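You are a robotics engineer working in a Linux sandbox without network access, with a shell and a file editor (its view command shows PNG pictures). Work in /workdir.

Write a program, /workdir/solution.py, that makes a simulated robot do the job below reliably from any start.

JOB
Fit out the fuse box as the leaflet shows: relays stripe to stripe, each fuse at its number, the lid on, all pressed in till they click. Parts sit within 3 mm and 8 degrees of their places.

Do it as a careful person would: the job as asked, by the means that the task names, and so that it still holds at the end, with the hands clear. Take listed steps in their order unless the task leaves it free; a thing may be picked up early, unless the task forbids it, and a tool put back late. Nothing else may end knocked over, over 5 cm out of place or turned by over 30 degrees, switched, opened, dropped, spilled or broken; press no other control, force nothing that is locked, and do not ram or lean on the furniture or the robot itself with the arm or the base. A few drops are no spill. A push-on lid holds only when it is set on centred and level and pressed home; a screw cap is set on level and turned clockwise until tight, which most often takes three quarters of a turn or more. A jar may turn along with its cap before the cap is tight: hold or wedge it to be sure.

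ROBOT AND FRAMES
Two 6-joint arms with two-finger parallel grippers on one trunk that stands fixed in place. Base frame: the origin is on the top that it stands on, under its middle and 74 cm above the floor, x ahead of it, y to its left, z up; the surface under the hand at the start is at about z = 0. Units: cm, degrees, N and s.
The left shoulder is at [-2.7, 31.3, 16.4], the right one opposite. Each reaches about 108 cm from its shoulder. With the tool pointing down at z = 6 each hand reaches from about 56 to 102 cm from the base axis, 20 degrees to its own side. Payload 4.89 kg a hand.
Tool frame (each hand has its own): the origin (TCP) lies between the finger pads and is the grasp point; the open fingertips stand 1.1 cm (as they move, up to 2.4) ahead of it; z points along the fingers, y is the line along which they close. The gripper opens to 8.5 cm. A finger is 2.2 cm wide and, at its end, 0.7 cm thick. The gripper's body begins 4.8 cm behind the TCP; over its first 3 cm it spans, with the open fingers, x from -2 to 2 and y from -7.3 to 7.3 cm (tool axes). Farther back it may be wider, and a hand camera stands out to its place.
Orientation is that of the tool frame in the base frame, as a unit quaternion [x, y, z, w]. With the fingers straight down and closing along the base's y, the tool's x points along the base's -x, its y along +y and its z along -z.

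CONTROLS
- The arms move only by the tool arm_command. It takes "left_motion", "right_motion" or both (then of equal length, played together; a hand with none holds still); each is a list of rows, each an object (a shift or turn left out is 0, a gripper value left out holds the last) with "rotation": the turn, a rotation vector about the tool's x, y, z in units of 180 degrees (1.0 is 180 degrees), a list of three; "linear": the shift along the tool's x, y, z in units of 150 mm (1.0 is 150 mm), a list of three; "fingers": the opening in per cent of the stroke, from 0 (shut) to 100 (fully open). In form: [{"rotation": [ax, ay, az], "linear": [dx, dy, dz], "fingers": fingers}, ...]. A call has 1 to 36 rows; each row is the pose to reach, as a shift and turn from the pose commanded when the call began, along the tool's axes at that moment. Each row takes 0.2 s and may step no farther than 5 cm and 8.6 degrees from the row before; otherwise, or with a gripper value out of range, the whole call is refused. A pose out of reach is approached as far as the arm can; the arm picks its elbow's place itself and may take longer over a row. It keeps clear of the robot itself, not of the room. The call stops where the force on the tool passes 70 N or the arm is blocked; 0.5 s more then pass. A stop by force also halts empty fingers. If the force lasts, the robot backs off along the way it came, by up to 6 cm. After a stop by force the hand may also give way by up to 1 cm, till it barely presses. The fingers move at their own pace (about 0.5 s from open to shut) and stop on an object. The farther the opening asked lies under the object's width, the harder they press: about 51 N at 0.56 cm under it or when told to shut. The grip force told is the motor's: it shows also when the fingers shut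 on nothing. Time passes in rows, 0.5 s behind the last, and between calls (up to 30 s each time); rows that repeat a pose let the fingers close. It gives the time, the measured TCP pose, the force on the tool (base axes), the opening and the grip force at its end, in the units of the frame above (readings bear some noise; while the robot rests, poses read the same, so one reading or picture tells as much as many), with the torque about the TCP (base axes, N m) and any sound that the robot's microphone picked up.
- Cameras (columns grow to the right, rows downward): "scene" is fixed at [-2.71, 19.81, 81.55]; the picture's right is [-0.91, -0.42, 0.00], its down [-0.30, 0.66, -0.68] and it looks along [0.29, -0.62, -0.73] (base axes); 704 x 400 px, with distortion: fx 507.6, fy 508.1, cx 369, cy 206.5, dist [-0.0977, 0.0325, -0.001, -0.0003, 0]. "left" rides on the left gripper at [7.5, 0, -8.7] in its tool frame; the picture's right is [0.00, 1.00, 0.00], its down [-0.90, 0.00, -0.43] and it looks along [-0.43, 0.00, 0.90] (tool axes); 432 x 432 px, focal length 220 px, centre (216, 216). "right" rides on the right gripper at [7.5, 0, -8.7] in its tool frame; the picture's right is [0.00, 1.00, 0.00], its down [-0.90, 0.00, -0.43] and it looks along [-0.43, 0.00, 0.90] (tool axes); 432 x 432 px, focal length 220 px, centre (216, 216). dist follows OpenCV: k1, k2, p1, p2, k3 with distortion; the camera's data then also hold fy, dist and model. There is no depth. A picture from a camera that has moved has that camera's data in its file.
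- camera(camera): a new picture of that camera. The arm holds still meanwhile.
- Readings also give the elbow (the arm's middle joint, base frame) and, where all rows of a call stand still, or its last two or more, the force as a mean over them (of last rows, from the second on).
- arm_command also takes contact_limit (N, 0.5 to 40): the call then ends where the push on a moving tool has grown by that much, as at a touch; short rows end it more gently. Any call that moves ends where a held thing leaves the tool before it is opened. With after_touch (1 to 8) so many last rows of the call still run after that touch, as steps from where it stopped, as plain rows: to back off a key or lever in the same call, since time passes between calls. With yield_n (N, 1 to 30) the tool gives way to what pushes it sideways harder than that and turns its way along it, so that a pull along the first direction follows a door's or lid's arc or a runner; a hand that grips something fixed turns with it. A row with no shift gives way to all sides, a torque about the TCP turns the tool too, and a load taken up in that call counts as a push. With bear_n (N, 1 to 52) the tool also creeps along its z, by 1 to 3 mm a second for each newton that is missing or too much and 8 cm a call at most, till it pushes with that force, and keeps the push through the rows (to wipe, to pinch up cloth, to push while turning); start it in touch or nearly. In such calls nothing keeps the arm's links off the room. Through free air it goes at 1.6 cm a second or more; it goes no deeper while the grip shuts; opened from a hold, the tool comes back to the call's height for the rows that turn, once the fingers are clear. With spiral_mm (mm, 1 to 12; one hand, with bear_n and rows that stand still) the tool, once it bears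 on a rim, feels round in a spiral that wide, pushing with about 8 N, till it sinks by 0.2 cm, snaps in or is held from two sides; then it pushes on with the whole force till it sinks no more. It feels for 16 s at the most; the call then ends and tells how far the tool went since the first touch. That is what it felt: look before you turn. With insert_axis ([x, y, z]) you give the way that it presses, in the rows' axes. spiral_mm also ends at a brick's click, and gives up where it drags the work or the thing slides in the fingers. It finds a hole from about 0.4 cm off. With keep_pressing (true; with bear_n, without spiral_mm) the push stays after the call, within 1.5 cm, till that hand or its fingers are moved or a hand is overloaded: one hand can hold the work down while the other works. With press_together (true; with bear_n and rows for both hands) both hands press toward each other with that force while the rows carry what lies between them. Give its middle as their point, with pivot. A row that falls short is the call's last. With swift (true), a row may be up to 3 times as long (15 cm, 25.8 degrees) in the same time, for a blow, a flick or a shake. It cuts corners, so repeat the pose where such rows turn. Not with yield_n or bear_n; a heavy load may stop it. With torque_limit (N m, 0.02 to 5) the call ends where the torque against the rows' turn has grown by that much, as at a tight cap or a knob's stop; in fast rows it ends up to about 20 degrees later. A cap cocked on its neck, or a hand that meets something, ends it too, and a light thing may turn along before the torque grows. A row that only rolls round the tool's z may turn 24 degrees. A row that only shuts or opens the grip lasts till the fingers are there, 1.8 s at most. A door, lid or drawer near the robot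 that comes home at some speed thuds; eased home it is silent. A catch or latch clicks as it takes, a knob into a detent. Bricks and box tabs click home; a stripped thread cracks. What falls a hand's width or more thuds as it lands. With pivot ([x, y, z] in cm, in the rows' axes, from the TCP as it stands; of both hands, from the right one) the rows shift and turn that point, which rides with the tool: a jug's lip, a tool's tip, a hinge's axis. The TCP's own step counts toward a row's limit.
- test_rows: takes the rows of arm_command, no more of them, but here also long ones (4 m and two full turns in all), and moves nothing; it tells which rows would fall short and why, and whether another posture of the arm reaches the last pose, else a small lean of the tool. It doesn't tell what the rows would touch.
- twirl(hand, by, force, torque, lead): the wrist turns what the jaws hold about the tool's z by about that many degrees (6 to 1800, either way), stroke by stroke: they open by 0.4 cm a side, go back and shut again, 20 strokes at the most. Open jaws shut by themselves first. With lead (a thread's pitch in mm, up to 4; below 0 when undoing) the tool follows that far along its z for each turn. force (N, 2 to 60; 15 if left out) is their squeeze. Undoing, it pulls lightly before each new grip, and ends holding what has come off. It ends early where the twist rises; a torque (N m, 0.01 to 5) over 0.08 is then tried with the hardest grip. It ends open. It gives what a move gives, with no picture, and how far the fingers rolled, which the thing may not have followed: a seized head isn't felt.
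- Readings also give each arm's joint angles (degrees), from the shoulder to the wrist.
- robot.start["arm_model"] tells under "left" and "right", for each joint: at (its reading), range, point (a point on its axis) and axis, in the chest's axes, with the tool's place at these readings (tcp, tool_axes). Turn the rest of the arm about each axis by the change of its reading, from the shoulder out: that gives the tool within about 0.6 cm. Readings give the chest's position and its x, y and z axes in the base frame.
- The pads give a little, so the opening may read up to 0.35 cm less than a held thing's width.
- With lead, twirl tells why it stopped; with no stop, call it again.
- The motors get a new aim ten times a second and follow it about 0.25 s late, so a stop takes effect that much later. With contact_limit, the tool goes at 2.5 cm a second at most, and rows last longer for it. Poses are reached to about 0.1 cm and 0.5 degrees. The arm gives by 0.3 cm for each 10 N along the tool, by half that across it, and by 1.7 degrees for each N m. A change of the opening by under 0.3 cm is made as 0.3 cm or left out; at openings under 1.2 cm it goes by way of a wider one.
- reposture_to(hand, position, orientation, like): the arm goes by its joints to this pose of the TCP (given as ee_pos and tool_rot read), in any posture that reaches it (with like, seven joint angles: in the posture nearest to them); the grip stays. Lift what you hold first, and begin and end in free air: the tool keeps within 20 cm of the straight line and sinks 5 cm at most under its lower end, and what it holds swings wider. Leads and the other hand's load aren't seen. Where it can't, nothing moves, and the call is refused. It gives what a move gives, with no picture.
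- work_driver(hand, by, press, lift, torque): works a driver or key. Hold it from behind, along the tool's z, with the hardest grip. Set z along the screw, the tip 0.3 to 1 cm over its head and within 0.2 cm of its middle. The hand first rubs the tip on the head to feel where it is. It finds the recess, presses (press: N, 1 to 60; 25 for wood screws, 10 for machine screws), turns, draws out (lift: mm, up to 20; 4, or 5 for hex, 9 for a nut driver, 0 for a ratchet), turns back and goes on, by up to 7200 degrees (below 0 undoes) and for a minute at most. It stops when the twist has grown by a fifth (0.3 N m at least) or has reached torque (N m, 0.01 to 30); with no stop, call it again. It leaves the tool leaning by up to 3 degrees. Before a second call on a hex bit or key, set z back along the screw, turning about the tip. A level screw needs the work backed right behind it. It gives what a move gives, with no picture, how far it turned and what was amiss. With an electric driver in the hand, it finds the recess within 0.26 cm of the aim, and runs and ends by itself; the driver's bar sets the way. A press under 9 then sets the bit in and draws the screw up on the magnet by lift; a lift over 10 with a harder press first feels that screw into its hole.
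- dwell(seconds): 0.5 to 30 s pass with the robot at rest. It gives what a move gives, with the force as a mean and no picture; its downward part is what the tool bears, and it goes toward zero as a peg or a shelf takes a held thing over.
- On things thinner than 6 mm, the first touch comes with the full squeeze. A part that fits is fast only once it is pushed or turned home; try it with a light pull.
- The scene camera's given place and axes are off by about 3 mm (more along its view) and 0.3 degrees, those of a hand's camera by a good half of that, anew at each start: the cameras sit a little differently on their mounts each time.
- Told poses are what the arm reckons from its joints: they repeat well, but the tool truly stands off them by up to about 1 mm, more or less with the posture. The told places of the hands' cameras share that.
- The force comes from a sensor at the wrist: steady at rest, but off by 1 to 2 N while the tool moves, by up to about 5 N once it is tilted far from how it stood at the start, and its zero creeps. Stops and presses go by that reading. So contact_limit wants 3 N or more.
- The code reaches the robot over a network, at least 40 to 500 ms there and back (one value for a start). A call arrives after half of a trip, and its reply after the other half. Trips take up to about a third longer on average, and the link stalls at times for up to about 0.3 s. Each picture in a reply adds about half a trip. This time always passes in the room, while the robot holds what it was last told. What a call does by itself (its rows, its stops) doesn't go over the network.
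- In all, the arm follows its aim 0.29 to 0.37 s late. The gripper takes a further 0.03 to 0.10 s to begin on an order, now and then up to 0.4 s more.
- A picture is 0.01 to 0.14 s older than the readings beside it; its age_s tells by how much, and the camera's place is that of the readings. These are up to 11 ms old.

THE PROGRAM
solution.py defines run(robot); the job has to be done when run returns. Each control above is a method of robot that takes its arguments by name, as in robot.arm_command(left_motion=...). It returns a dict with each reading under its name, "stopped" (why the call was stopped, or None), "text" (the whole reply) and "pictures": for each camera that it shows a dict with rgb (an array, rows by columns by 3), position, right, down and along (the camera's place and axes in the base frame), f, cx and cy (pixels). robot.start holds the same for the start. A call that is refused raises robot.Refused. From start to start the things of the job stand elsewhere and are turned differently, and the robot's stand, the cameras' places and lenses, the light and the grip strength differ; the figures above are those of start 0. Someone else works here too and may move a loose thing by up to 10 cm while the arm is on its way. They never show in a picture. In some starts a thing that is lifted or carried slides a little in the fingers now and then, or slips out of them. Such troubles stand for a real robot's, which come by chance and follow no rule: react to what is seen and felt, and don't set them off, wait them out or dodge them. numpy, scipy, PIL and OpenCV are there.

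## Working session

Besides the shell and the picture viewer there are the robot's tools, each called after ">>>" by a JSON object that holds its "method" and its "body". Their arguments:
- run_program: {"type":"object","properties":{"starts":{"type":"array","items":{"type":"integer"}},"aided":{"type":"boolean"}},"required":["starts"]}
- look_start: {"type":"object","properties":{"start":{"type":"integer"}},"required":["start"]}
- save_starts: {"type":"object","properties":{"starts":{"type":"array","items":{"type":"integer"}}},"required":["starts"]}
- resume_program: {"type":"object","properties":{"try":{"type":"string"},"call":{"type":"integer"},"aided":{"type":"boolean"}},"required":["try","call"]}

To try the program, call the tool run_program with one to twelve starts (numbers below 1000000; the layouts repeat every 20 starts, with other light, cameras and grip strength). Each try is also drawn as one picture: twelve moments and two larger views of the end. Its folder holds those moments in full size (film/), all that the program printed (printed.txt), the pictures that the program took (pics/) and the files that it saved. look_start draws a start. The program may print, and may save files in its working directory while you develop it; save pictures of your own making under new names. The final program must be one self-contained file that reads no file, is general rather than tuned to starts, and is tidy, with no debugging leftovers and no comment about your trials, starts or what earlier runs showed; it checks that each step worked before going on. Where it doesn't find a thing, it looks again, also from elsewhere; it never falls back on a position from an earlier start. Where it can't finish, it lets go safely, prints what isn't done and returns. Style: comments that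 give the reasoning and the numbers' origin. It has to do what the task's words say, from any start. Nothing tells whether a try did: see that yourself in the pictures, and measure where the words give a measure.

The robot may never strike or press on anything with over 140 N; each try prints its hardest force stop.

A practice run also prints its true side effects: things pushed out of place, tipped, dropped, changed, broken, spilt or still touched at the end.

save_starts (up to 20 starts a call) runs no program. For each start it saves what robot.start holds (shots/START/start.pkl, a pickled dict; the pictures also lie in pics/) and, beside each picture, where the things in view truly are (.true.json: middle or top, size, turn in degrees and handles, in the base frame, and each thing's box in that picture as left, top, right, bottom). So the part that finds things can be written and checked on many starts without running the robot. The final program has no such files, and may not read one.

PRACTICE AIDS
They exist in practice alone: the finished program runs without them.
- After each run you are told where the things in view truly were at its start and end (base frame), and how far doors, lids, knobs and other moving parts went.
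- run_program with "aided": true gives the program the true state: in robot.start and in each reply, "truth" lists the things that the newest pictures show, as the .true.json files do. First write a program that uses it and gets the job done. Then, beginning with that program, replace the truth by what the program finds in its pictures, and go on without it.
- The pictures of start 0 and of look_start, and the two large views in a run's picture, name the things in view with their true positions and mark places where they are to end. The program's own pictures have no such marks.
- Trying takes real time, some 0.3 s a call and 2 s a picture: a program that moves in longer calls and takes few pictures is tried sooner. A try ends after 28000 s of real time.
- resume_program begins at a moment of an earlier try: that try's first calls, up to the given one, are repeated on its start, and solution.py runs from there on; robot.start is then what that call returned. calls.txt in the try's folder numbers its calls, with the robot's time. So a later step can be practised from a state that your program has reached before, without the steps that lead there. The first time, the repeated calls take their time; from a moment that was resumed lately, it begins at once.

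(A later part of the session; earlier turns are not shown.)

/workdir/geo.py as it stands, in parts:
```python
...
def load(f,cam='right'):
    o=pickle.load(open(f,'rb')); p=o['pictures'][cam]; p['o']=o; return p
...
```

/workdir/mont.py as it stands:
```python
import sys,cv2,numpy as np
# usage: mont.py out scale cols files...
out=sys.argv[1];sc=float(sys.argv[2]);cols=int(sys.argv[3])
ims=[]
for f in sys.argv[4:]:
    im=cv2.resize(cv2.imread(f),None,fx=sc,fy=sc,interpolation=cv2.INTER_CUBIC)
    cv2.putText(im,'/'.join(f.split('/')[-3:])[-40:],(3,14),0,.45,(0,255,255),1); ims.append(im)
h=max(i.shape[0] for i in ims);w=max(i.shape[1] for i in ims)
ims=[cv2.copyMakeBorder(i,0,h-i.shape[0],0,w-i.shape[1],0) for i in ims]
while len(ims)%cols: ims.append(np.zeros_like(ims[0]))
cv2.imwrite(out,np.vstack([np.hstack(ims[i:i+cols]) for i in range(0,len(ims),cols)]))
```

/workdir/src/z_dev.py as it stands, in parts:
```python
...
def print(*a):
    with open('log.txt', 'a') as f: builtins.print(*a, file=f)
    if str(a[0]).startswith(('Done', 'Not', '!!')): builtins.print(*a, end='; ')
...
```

```bash
cd /workdir; for s in 27 31; do echo "## $s"; sed -n '/== grey/,$p' runs/018_start$s/log.txt | sed -e "s/err \[[^]]*\]//" | cut -c1-170; done; grep survey runs/018_start{25,27,31}/log.txt | cut -c1-700; sed -n '/== grey/,$p' runs/018_start25/log.txt | grep -e look -e plan -e gone -e STOP| tr '\n' ' '
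```

```text
## 27
== grey relay
  64s n7 [ 32.96 -45.02  22.  ]  F [0.3, 0.0, 0.4] w 8.53   
  look v07 [ 32.96 -45.02  22.  ] [ 7.3  -0.01 -8.62]
  70s n10 [ 28.01 -21.95  20.09]  F [-0.4, -1.0, 0.7] w 8.53   
  look v08 [ 28.01 -21.95  20.09] [ 7.3  -0.02 -8.63]
  77s n16 [ 27.88 -68.01  23.93]  F [0.0, -0.9, 0.1] w 8.53   
  look v09 [ 27.88 -68.01  23.93] [ 7.3  -0.   -8.63]
  83s n13 [ 31.14 -33.07  16.99]  F [-1.1, -0.1, 0.6] w 8.53   
  look v10 [ 31.14 -33.07  16.99] [ 7.3  -0.03 -8.63]
  89s n10 [ 31.08 -56.99  16.92]  F [-0.6, -0.9, 0.3] w 8.53   
  look v11 [ 31.08 -56.99  16.92] [ 7.3  -0.01 -8.63]
  95s n9 [ 23.96 -78.03  20.07]  F [-0.4, -0.2, 0.0] w 8.53   
  look v12 [ 23.96 -78.03  20.07] [ 7.3  -0.01 -8.63]
  103s n22 [ 22.14 -11.98  23.94]  F [-0.3, 0.0, 0.0] w 8.53   
  look v13 [ 22.14 -11.98  23.94] [ 7.29 -0.02 -8.63]
  108s n11 [ 38.26 -16.23  33.92]  F [-0.7, -1.3, 0.6] w 8.53  {'stops so far': '1, the hardest at 91 N'} STOP : the force on the tool passed its limit at 91 N (the readi
  look v14 [ 38.26 -16.23  33.92] [ 7.29 -0.02 -8.63]
  114s n11 [ 43.3  -45.14  35.7 ]  F [-0.1, 0.2, -0.2] w 8.53  {'stops so far': '1, the hardest at 91 N'} 
  look v15 [ 43.3  -45.14  35.7 ] [ 7.31 -0.02 -8.63]
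  120s n11 [ 44.09 -71.96  34.01]  F [-0.6, -0.5, 0.4] w 8.53  {'stops so far': '1, the hardest at 91 N'} 
  look v16 [ 44.09 -71.96  34.01] [ 7.3  -0.02 -8.63]
Not done: no grey relay was found standing ready
  124s n6 [ 44.02 -71.94  18.1 ]  F [-0.1, -1.1, 0.6] w 8.53  {'stops so far': '1, the hardest at 91 N'} 
  look v17 [ 44.02 -71.94  18.1 ] [ 7.29 -0.03 -8.62]
  126s n3 [ 44.04 -71.94  24.01]  F [-0.4, -0.1, 0.1] w 8.53  {'stops so far': '1, the hardest at 91 N'} 
## 31
== grey relay
  62s n7 [ 33.04 -44.99  21.97]  F [-0.6, 0.2, -0.2] w 8.52   
  look v07 [ 33.04 -44.99  21.97] [ 7.52 -0.23 -8.48]
  68s n10 [ 28.06 -21.98  19.98]  F [-1.2, 0.1, 0.7] w 8.52   
  look v08 [ 28.06 -21.98  19.98] [ 7.51 -0.21 -8.48]
  75s n17 [ 27.85 -67.98  24.16]  F [-0.4, 0.5, 0.9] w 8.52   
  look v09 [ 27.85 -67.98  24.16] [ 7.51 -0.22 -8.49]
  plan grey relay(14.52,-68.43,4.4,1.0|0.59) lean 10 yaws 1 0
  81s n9 [ 14.73 -68.38   9.46]  F [-0.7, -0.2, 1.3] w 4.04   
  look v10 [ 14.73 -68.38   9.46] 
  83s n4 [ 14.77 -68.44  12.9 ]  F [-0.9, 0.0, 0.2] w 4.04   
  look v11 [ 14.77 -68.44  12.9 ] 
  85s n4 [ 14.8  -68.45  16.87]  F [-0.6, -0.1, -0.6] w 4.04   
  look v12 [ 14.8  -68.45  16.87] 
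!! gone grey relay
  88s n8 [ 28.04 -67.94  23.86]  F [-1.0, 0.1, 0.5] w 8.52   
  look v13 [ 28.04 -67.94  23.86] [ 7.51 -0.21 -8.49]
  94s n9 [ 32.92 -45.01  22.04]  F [-0.9, -0.4, 0.2] w 8.52   
  look v14 [ 32.92 -45.01  22.04] [ 7.52 -0.21 -8.49]
  99s n10 [ 27.96 -22.01  19.99]  F [-0.6, -0.2, 0.1] w 8.52   
  look v15 [ 27.96 -22.01  19.99] [ 7.52 -0.21 -8.49]
  104s n7 [ 31.06 -32.97  17.01]  F [-1.0, 0.4, 0.0] w 8.52   
  look v16 [ 31.06 -32.97  17.01] [ 7.52 -0.2  -8.49]
  110s n11 [ 30.89 -57.03  17.01]  F [-0.7, -0.4, 0.6] w 8.52   
  look v17 [ 30.89 -57.03  17.01] [ 7.52 -0.2  -8.5 ]
  116s n9 [ 23.89 -77.93  20.11]  F [-0.9, 0.0, 0.4] w 8.52   
  look v18 [ 23.89 -77.93  20.11] [ 7.52 -0.22 -8.48]
  124s n22 [ 21.95 -12.02  23.9 ]  F [-1.1, -0.6, 1.0] w 8.52   
  look v19 [ 21.95 -12.02  23.9 ] [ 7.53 -0.19 -8.49]
  128s n11 [ 38.83 -16.31  34.04]  F [-0.8, 0.1, 0.2] w 8.52  {'stops so far': '1, the hardest at 99 N'} STOP : the force on the tool passed its limit at 99 N (the readin
  look v20 [ 38.83 -16.31  34.04] [ 7.35 -0.07 -8.45]
  134s n11 [ 43.07 -45.25  35.49]  F [-0.9, -0.1, 0.7] w 8.52  {'stops so far': '1, the hardest at 99 N'} 
  look v21 [ 43.07 -45.25  35.49] [ 7.52 -0.2  -8.49]
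  140s n11 [ 43.93 -71.99  34.07]  F [-0.5, -0.4, 0.4] w 8.52  {'stops so far': '1, the hardest at 99 N'} 
  look v22 [ 43.93 -71.99  34.07] [ 7.52 -0.2  -8.49]
Not done: no grey relay was found standing ready
  145s n6 [ 43.94 -71.88  18.  ]  F [-0.8, 0.0, 0.4] w 8.52  {'stops so far': '1, the hardest at 99 N'} 
  look v23 [ 43.94 -71.88  18.  ] [ 7.52 -0.22 -8.48]
  147s n3 [ 43.97 -71.95  23.98]  F [-0.7, -0.4, -0.6] w 8.52  {'stops so far': '1, the hardest at 99 N'} 
runs/018_start25/log.txt:survey ['40', '20', '60', '30', '70', '50'] [ 29.99 -45.02   4.3 ] -0.0 ['fuse 60(23.16,-22.56,4.0,-0.0|0.93)', 'fuse 70(23.14,-27.33,4.0,1.0|0.88)', 'fuse 40(16.98,-27.31,4.0,-0.0|0.88)', 'fuse 20(16.98,-17.72,4.0,-0.0|0.93)', 'fuse 50(23.15,-17.69,4.0,2.0|0.88)', 'fuse 30(16.98,-22.47,4.0,-1.0|0.86)', 'black relay(14.51,-62.41,4.4,1.0|0.79)', 'black relay(14.49,-68.41,4.4,1.0|0.62)', 'lid(25.65,-71.30,6.5,84.0|0.63)']
runs/018_start27/log.txt:survey ['40', '20', '60', '30', '70', '50'] [ 30.01 -44.98   4.3 ] -0.0 ['fuse 40(23.25,-27.35,4.0,-179.0|0.83)', 'black relay(14.56,-62.41,4.4,-0.0|0.85)', 'fuse 60(23.17,-22.46,4.0,-1.0|0.82)', 'fuse 50(23.19,-17.68,4.0,-0.0|0.82)', 'fuse 30(17.00,-22.46,4.0,-0.0|0.78)', 'fuse 40(17.00,-27.21,4.0,1.0|0.77)', 'fuse 40(16.80,-29.52,4.0,-178.0|0.60)', 'black relay(14.56,-68.49,4.4,-0.0|0.77)', 'lid(27.02,-71.21,6.5,104.0|0.84)']
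runs/018_start31/log.txt:survey ['40', '20', '60', '30', '70', '50'] [ 30.02 -45.03   4.3 ] -0.0 ['fuse 60(23.18,-22.59,4.0,1.0|0.91)', 'fuse 40(23.24,-27.37,4.0,-180.0|0.87)', 'fuse 40(17.01,-27.38,4.0,2.0|0.85)', 'fuse 20(17.09,-17.75,4.0,-0.0|0.87)', 'fuse 50(23.20,-17.70,4.0,-1.0|0.84)', 'fuse 30(17.06,-22.46,4.0,-0.0|0.81)', 'black relay(14.58,-62.47,4.4,2.0|0.76)']
  look v07 [ 32.96 -44.91  21.97] [ 7.4  -0.06 -8.69]   look v08 [ 27.99 -22.07  20.01] [ 7.39 -0.07 -8.68]   look v09 [ 28.1  -67.97  23.86] [ 7.4  -0.06 -8.69]   look v10 [ 31.18 -33.    16.98] [ 7.4  -0.07 -8.68]   look v11 [ 30.91 -56.99  17.01] [ 7.4  -0.05 -8.68]   look v12 [ 24.   -78.04  19.96] [ 7.4  -0.07 -8.68]   plan grey relay(14.53,-74.58,4.4,-1.0|0.77) lean 10 yaws -1 0   look v13 [ 14.78 -74.57   9.4 ]    look v14 [ 14.78 -74.57  12.88]    look v15 [ 14.78 -74.6   16.85]  !! gone grey relay   look v16 [ 27.97 -67.86  24.05] [ 7.42 -0.06 -8.71]   look v17 [ 32.94 -45.04  21.94] [ 7.42 -0.07 -8.71]   look v18 [ 27.95 -22.03  20.06] [ 7.42 -0.04 -8.71]   look v19 [ 31.06 -32.99  17.09] [ 7.43 -0.06 -8.7 ]   look v20 [ 31.02 -56.98  16.86] [ 7.42 -0.06 -8.7 ]   look v21 [ 23.95 -78.01  20.  ] [ 7.42 -0.07 -8.71]   plan grey relay(14.53,-74.58,4.4,-1.0|0.77) lean 10 yaws -1 0   look v22 [ 14.84 -74.6    9.36]    look v23 [ 14.8  -74.54  12.92]    look v24 [ 14.81 -74.55  16.85]  !! gone grey relay   look v25 [ 27.99 -68.08  24.1 ] [ 7.4  -0.05 -8.68]   look v26 [ 32.96 -45.01  21.87] [ 7.39 -0.08 -8.68]   look v27 [ 28.01 -22.08  20.08] [ 7.4  -0.06 -8.68]   look v28 [ 31.   -32.94  16.98] [ 7.4  -0.06 -8.68]   look v29 [ 31.   -57.02  17.1 ] [ 7.4  -0.07 -8.69]   look v30 [ 24.03 -78.05  19.96] [ 7.4  -0.05 -8.67]   look v31 [ 22.   -11.96  23.91] [ 7.41 -0.07 -8.67]   look v32 [ 44.02 -18.01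  34.02] [ 7.41 -0.05 -8.68]   look v33 [ 44.02 -44.99  36.1 ] [ 7.41 -0.05 -8.68]   look v34 [ 43.98 -71.99  34.14] [ 7.4  -0.07 -8.69]   look v35 [ 44.06 -71.96  17.97] [ 7.4  -0.07 -8.69] 
```

```bash
cd /workdir && python3 mont.py /tmp/m.png 1 3 runs/018_start25/v04.png runs/018_start27/v04.png runs/018_start31/v04.png runs/018_start25/v13.png runs/018_start27/v03.png runs/018_start31/v10.png
```

```text
(no output)
```

View /tmp/m.png

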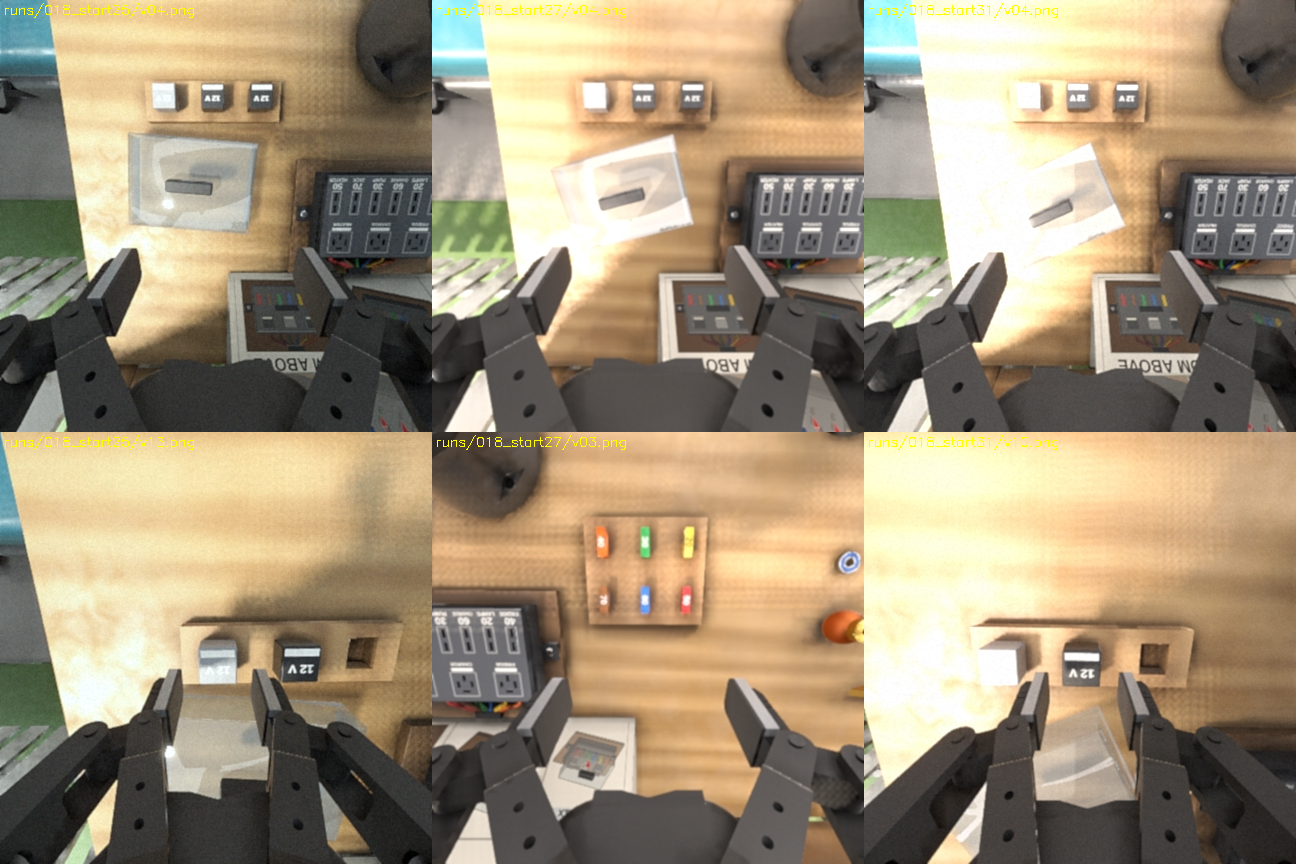

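View /workdir/runs/018_start27/film.png

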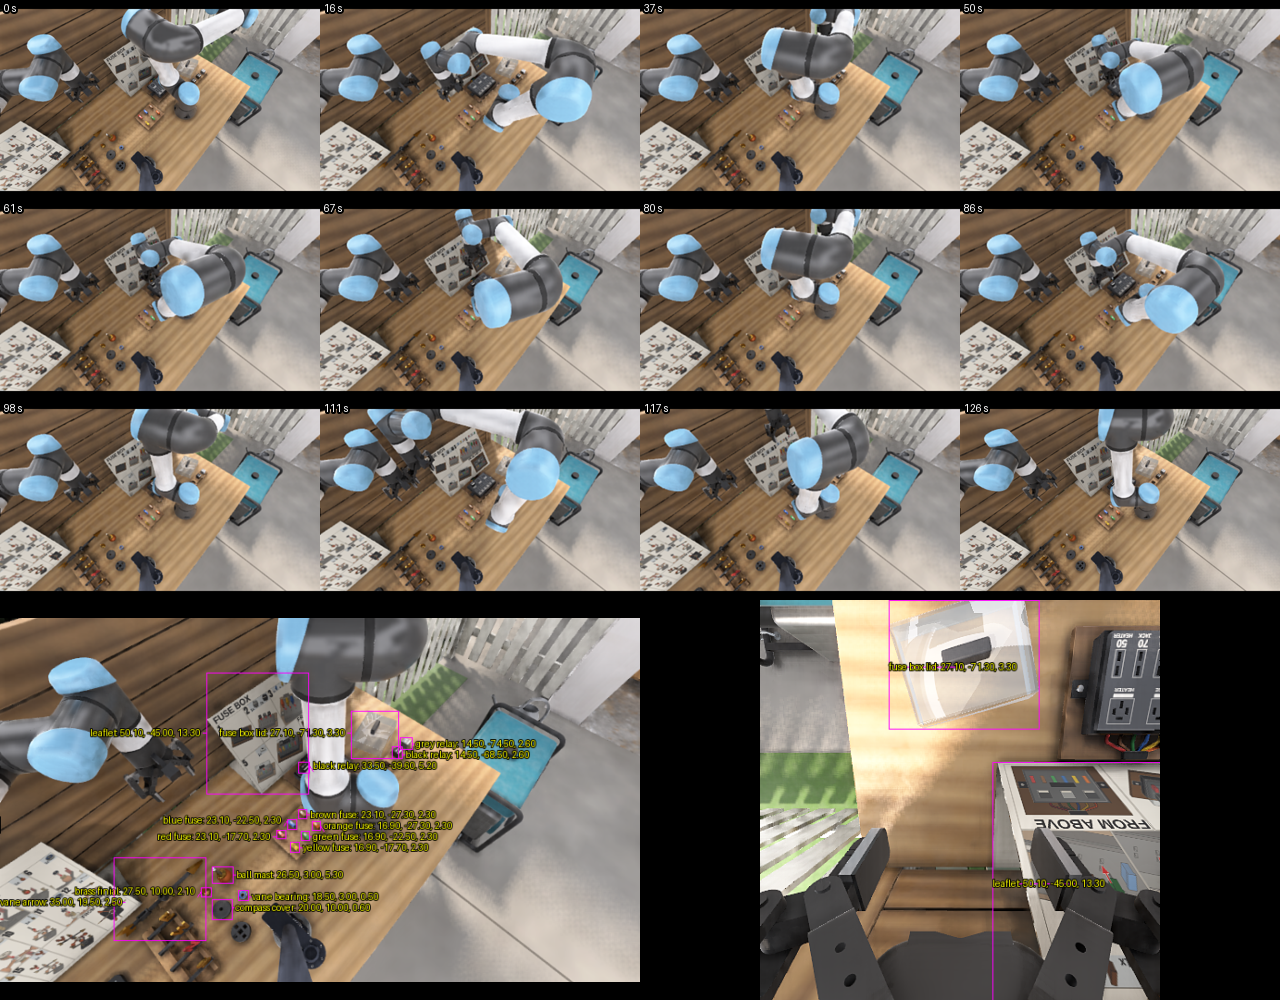

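>>> {"method": "save_starts", "body": {"starts": [100,101,102,103,104,105,106,107,108,109,110,111,112,113,114,115,116,117,118,119]}}

```text
shots/100: start.pkl, pics/000_scene.true.json, pics/000_right.true.json, pics/000_left.true.json
shots/101: start.pkl, pics/000_scene.true.json, pics/000_right.true.json, pics/000_left.true.json
shots/102: start.pkl, pics/000_scene.true.json, pics/000_right.true.json, pics/000_left.true.json
shots/103: start.pkl, pics/000_scene.true.json, pics/000_right.true.json, pics/000_left.true.json
shots/104: start.pkl, pics/000_scene.true.json, pics/000_right.true.json, pics/000_left.true.json
shots/105: start.pkl, pics/000_scene.true.json, pics/000_right.true.json, pics/000_left.true.json
shots/106: start.pkl, pics/000_scene.true.json, pics/000_right.true.json, pics/000_left.true.json
shots/107: start.pkl, pics/000_scene.true.json, pics/000_right.true.json, pics/000_left.true.json
shots/108: start.pkl, pics/000_scene.true.json, pics/000_right.true.json, pics/000_left.true.json
shots/109: start.pkl, pics/000_scene.true.json, pics/000_right.true.json, pics/000_left.true.json
shots/110: start.pkl, pics/000_scene.true.json, pics/000_right.true.json, pics/000_left.true.json
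shots/111: start.pkl, pics/000_scene.true.json, pics/000_right.true.json, pics/000_left.true.json
shots/112: start.pkl, pics/000_scene.true.json, pics/000_right.true.json, pics/000_left.true.json
shots/113: start.pkl, pics/000_scene.true.json, pics/000_right.true.json, pics/000_left.true.json
shots/114: start.pkl, pics/000_scene.true.json, pics/000_right.true.json, pics/000_left.true.json
shots/115: start.pkl, pics/000_scene.true.json, pics/000_right.true.json, pics/000_left.true.json
shots/116: start.pkl, pics/000_scene.true.json, pics/000_right.true.json, pics/000_left.true.json
shots/117: start.pkl, pics/000_scene.true.json, pics/000_right.true.json, pics/000_left.true.json
shots/118: start.pkl, pics/000_scene.true.json, pics/000_right.true.json, pics/000_left.true.json
shots/119: start.pkl, pics/000_scene.true.json, pics/000_right.true.json, pics/000_left.true.json
```

```bash
cd /workdir && cat > /tmp/c.py <<'E'
import pickle,cv2,numpy as np,sys
ss=[int(a) for a in sys.argv[1:]]
T=[]
for s in ss:
    o=pickle.load(open(f'shots/{s}/start.pkl','rb'))
    p=o['pictures']['scene']
    def proj(p,P):
        d=np.array(P)-p['position']; x,y,z=d@p['right'],d@p['down'],d@p['along']; return int(p['cx']+p['f']*x/z),int(p['cy']+p['f']*y/z)
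    c,r=proj(p,(22,-42,3)); im=cv2.copyMakeBorder(p['rgb'],200,200,200,200,0)[r+200-110:r+200+110,c+200-125:c+200+125].copy()
    cv2.putText(im,str(s),(2,14),0,0.5,(255,0,0),2); T.append(im)
    print(s,o['left_ee_pos'],o['right_ee_pos'],end=' | ')
cv2.imwrite('/tmp/m.png',np.vstack([np.hstack(T[i:i+5]) for i in range(0,len(T),5)])[...,::-1])
E
python3 /tmp/c.py $(seq 100 119); python3 -c "
import pickle
print([(s,pickle.load(open(f'/workdir/shots/{s}/start.pkl','rb'))['left_ee_pos']) for s in range(4)])"
```

```text
100 [38.75, -2.52, 32.41] [30.83, -78.06, 25.28] | 101 [38.64, -3.97, 31.58] [15.52, -79.74, 34.73] | 102 [47.48, -0.24, 28.17] [31.43, -78.7, 26.62] | 103 [47.14, -5.99, 25.61] [52.73, -60.6, 27.14] | 104 [38.45, -5.44, 30.5] [14.89, -79.2, 32.11] | 105 [47.33, -3.86, 28.04] [30.46, -77.72, 30.35] | 106 [38.44, -5.73, 30.34] [31.89, -79.26, 28.88] | 107 [38.49, -5.27, 32.32] [31.87, -79.13, 26.48] | 108 [47.07, -6.03, 25.2] [14.24, -78.79, 33.84] | 109 [47.52, -1.09, 31.22] [31.46, -78.76, 34.12] | 110 [47.45, -0.55, 28.96] [15.56, -79.64, 34.14] | 111 [38.03, -7.61, 35.13] [31.02, -78.3, 26.74] | 112 [38.44, -5.75, 29.39] [45.21, -63.83, 28.5] | 113 [46.99, -7.16, 27.5] [37.41, -46.22, 29.55] | 114 [46.61, -9.11, 32.68] [14.23, -78.85, 32.75] | 115 [38.76, -2.66, 32.23] [14.35, -78.86, 33.39] | 116 [38.72, -3.5, 34.33] [29.56, -77.02, 25.56] | 117 [38.43, -5.0, 30.63] [15.21, -79.47, 30.48] | 118 [47.51, -0.32, 26.02] [29.94, -77.24, 26.38] | 119 [38.51, -5.14, 31.83] [13.05, -78.16, 32.92] | [(0, [46.72, -8.2, 25.46]), (1, [38.51, -5.53, 28.49]), (2, [38.68, -3.75, 35.75]), (3, [47.52, -1.76, 30.48])]
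```

View /tmp/m.png

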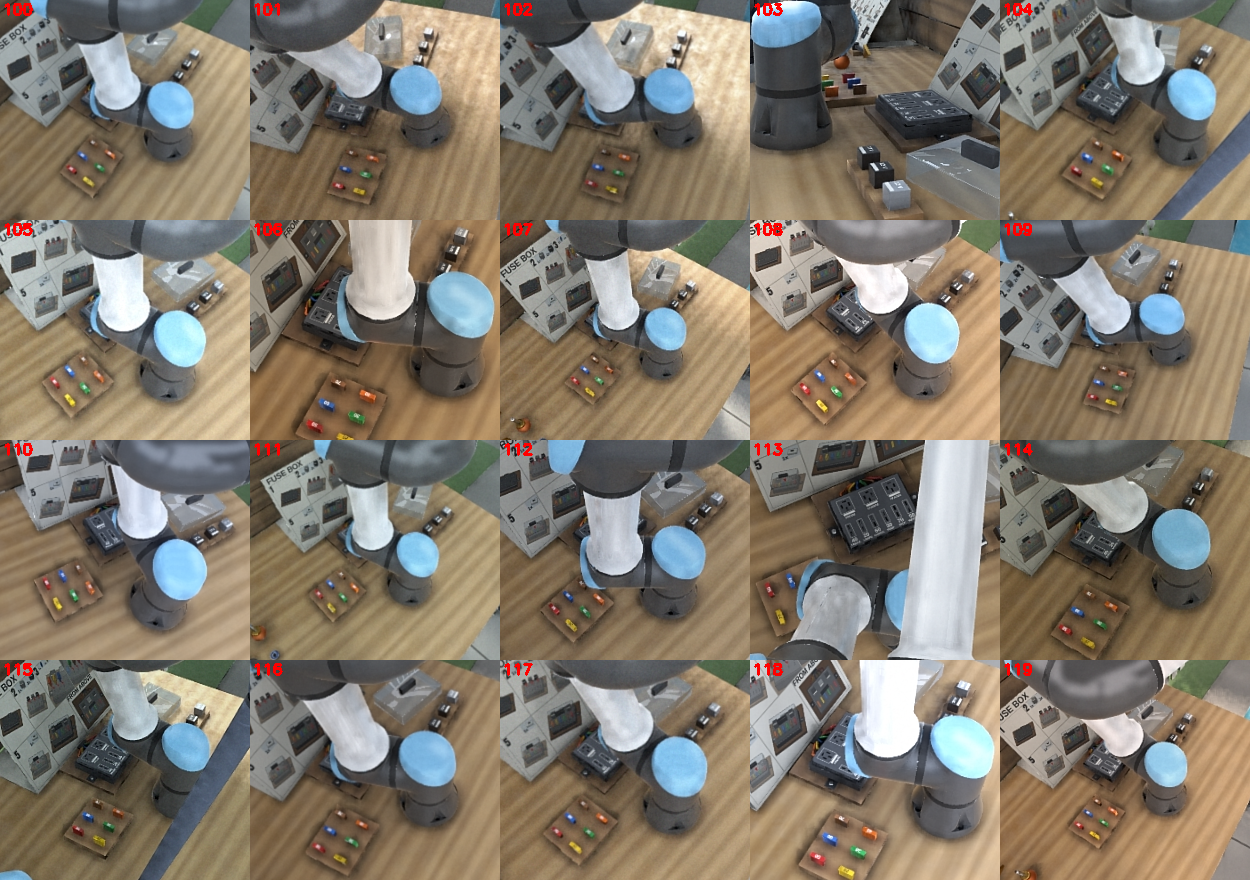

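```bash
cd /workdir && cat > /tmp/c.py <<'E'
import pickle,cv2,numpy as np,sys
ss=[int(a) for a in sys.argv[1:]]
T=[]
for s in ss:
    o=pickle.load(open(f'shots/{s}/start.pkl','rb'))
    im=cv2.resize(o['pictures']['right']['rgb'][:330],(250,191),interpolation=cv2.INTER_AREA)
    cv2.putText(im,str(s),(2,14),0,0.5,(255,0,0),2); T.append(im)
cv2.imwrite('/tmp/m.png',np.vstack([np.hstack(T[i:i+5]) for i in range(0,len(T),5)])[...,::-1])
E
python3 /tmp/c.py $(seq 100 119)
```

```text
(no output)
```

View /tmp/m.png

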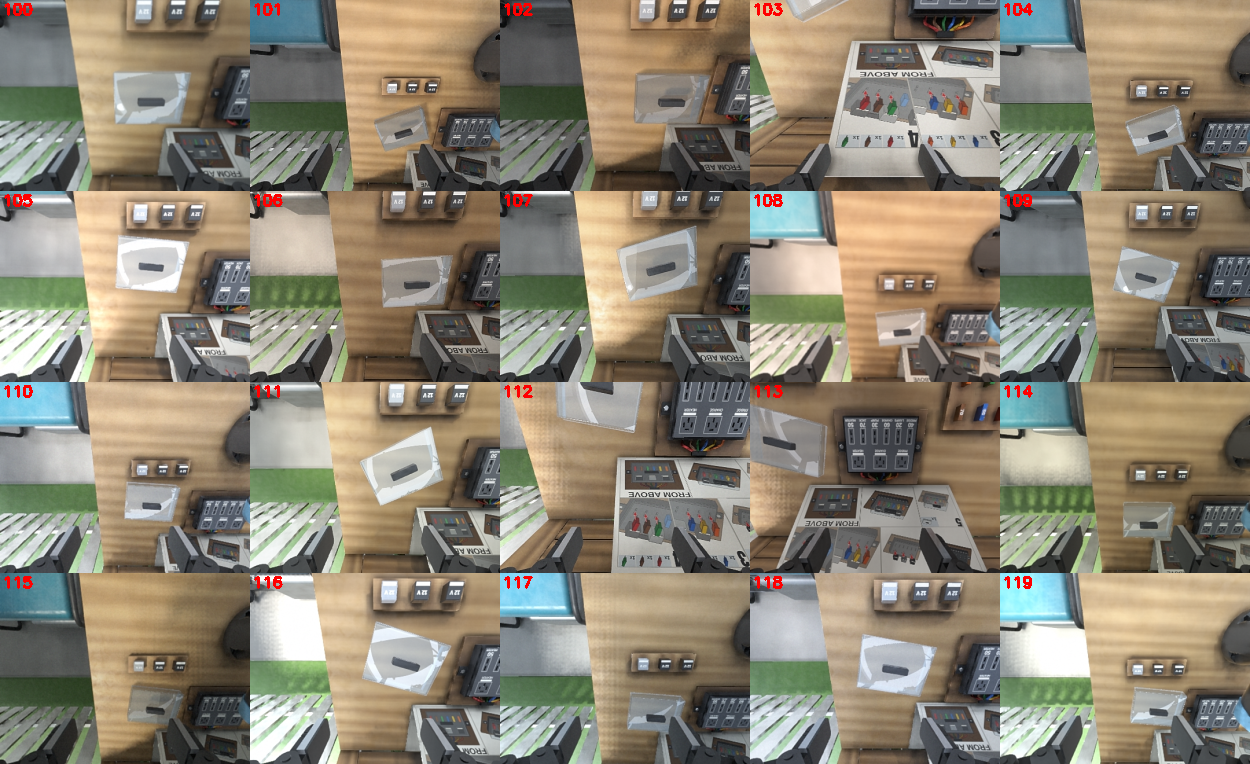

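```bash
cd /workdir && ls runs/018_start31/pics | head -5; python3 mont.py /tmp/m.png 0.6 5 runs/018_start31/pics/000_right.png runs/018_start31/v0{1,4,9}.png runs/018_start31/v1{1,2,3,8}.png runs/018_start31/v2{2,3}.png runs/018_start27/pics/000_right.png runs/018_start27/v0{1,4,9}.png runs/018_start27/v12.png; python3 - <<'E'
import cv2,glob
for s in (25,27,31,16,30):
    d=glob.glob(f'/workdir/runs/01[18]_start{s}')[0]
    fs=sorted(glob.glob(d+'/v*.png'))[:24]
    print(s,'mean',[int(cv2.imread(f).mean()) for f in fs]); print('   palm',[int(cv2.imread(f)[400:430,190:240].mean()) for f in fs])
E
```

```text
000_left.json
000_left.png
000_right.json
000_right.png
000_scene.json
25 mean [96, 86, 81, 115, 120, 83, 95, 80, 117, 88, 110, 128, 138, 134, 136, 109, 92, 88, 86, 113, 127, 136, 133, 129]
   palm [46, 40, 49, 49, 49, 45, 46, 47, 51, 52, 46, 53, 52, 54, 57, 47, 43, 51, 51, 46, 52, 52, 53, 54]
27 mean [127, 122, 136, 148, 155, 135, 132, 138, 148, 141, 142, 167, 139, 131, 146, 139, 133]
   palm [73, 67, 79, 82, 83, 79, 76, 81, 82, 89, 74, 86, 89, 78, 78, 79, 71]
31 mean [122, 118, 139, 153, 153, 125, 143, 127, 157, 156, 158, 169, 144, 138, 128, 124, 134, 159, 146, 123, 153, 142, 141]
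   palm [62, 58, 81, 77, 70, 68, 72, 74, 78, 64, 69, 84, 68, 71, 74, 71, 59, 74, 91, 74, 74, 72, 65]
16 mean [101, 121, 95, 107, 125, 97, 102, 126, 121, 149, 101, 131, 96, 104, 105, 102, 107, 114, 122, 94, 113, 99, 116, 95]
   palm [58, 70, 50, 61, 66, 56, 58, 72, 65, 72, 53, 60, 53, 60, 57, 57, 62, 64, 61, 39, 52, 43, 49, 46]
30 mean [114, 113, 140, 146, 162, 117, 172, 119, 157, 115, 121, 120, 140, 112, 139, 126, 143, 112, 124, 118, 141, 124, 176, 125]
   palm [68, 63, 86, 84, 93, 68, 90, 67, 84, 69, 75, 70, 80, 50, 73, 62, 73, 57, 59, 67, 80, 76, 75, 54]
```

View /tmp/m.png

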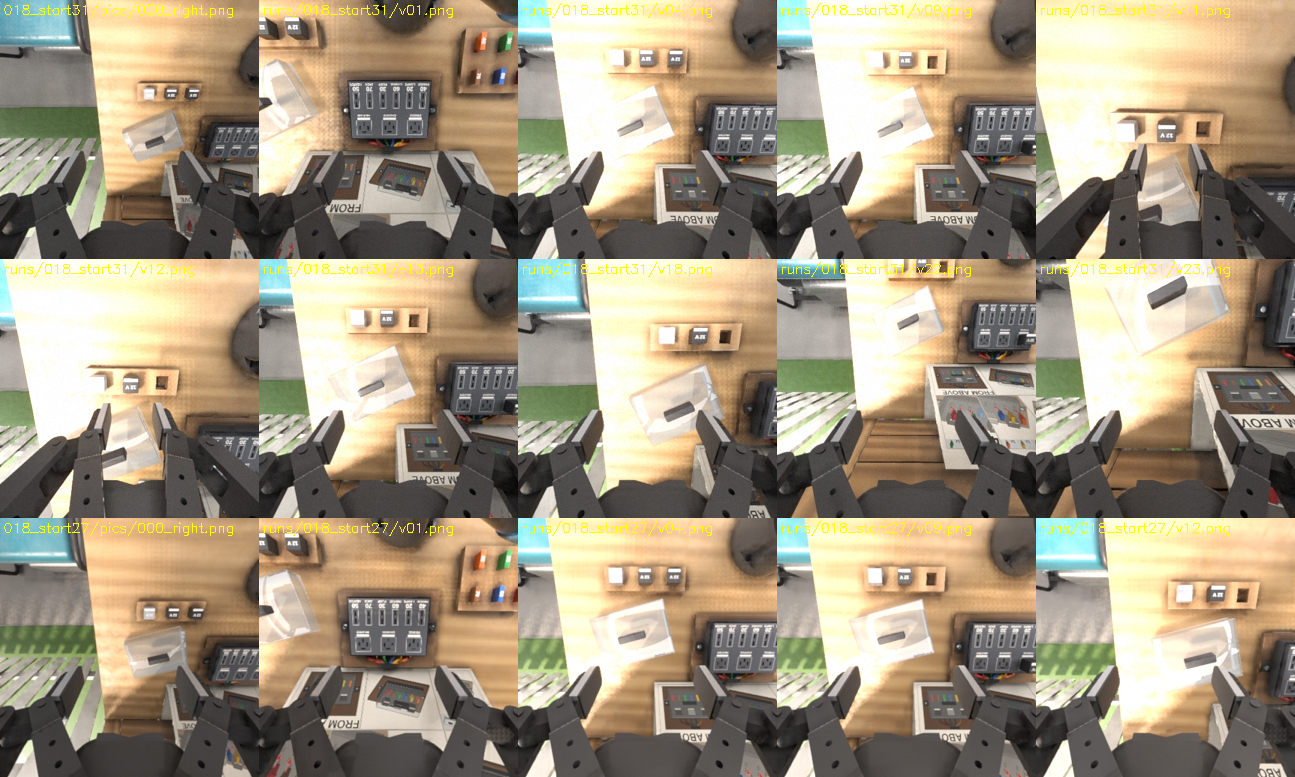

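```bash
cd /workdir && wc -l src/*.py && cat build.sh t.py
```

```text
  132 src/a_head.py
  282 src/b_vision.py
   99 src/c_hand.py
  205 src/d_job.py
   14 src/x_exp.py
   41 src/z_dev.py
    7 src/z_err.py
  780 total
#!/bin/sh
cd /workdir; cat src/a_head.py src/b_vision.py src/c_hand.py src/d_job.py > solution.py
[ "$1" = dev ] && cat src/z_dev.py >> solution.py
python3 -m py_compile solution.py
import pickle,time,sys
exec(open('/workdir/src/a_head.py').read()); exec(open('/workdir/src/b_vision.py').read())
np.set_printoptions(precision=2,suppress=True,linewidth=200)
def ld(f,mount=None):
    o=pickle.load(open(f,'rb')); r=o['reading']
    T=np.eye(4);T[:3,:3]=Rotation.from_quat(r['right_tool_rot']).as_matrix();T[:3,3]=r['right_ee_pos']
    v=View(o['pictures']['right'],T,r['right_width'],o.get('cam',mount)); v.o=o; return v
_m={}
def lc(s,n,run='009'):
    d=f'/workdir/runs/{run}_start{s}'
    if d not in _m: _m[d]=camera_mount(ld(d+'/s0.pkl'))
    return ld(f'{d}/{n}.pkl',_m[d])
def sh(p): return f"{p.name}({p.frame[0,3]:.2f},{p.frame[1,3]:.2f},{yaw_of(p.frame):.1f}|{p.score:.2f})"
```

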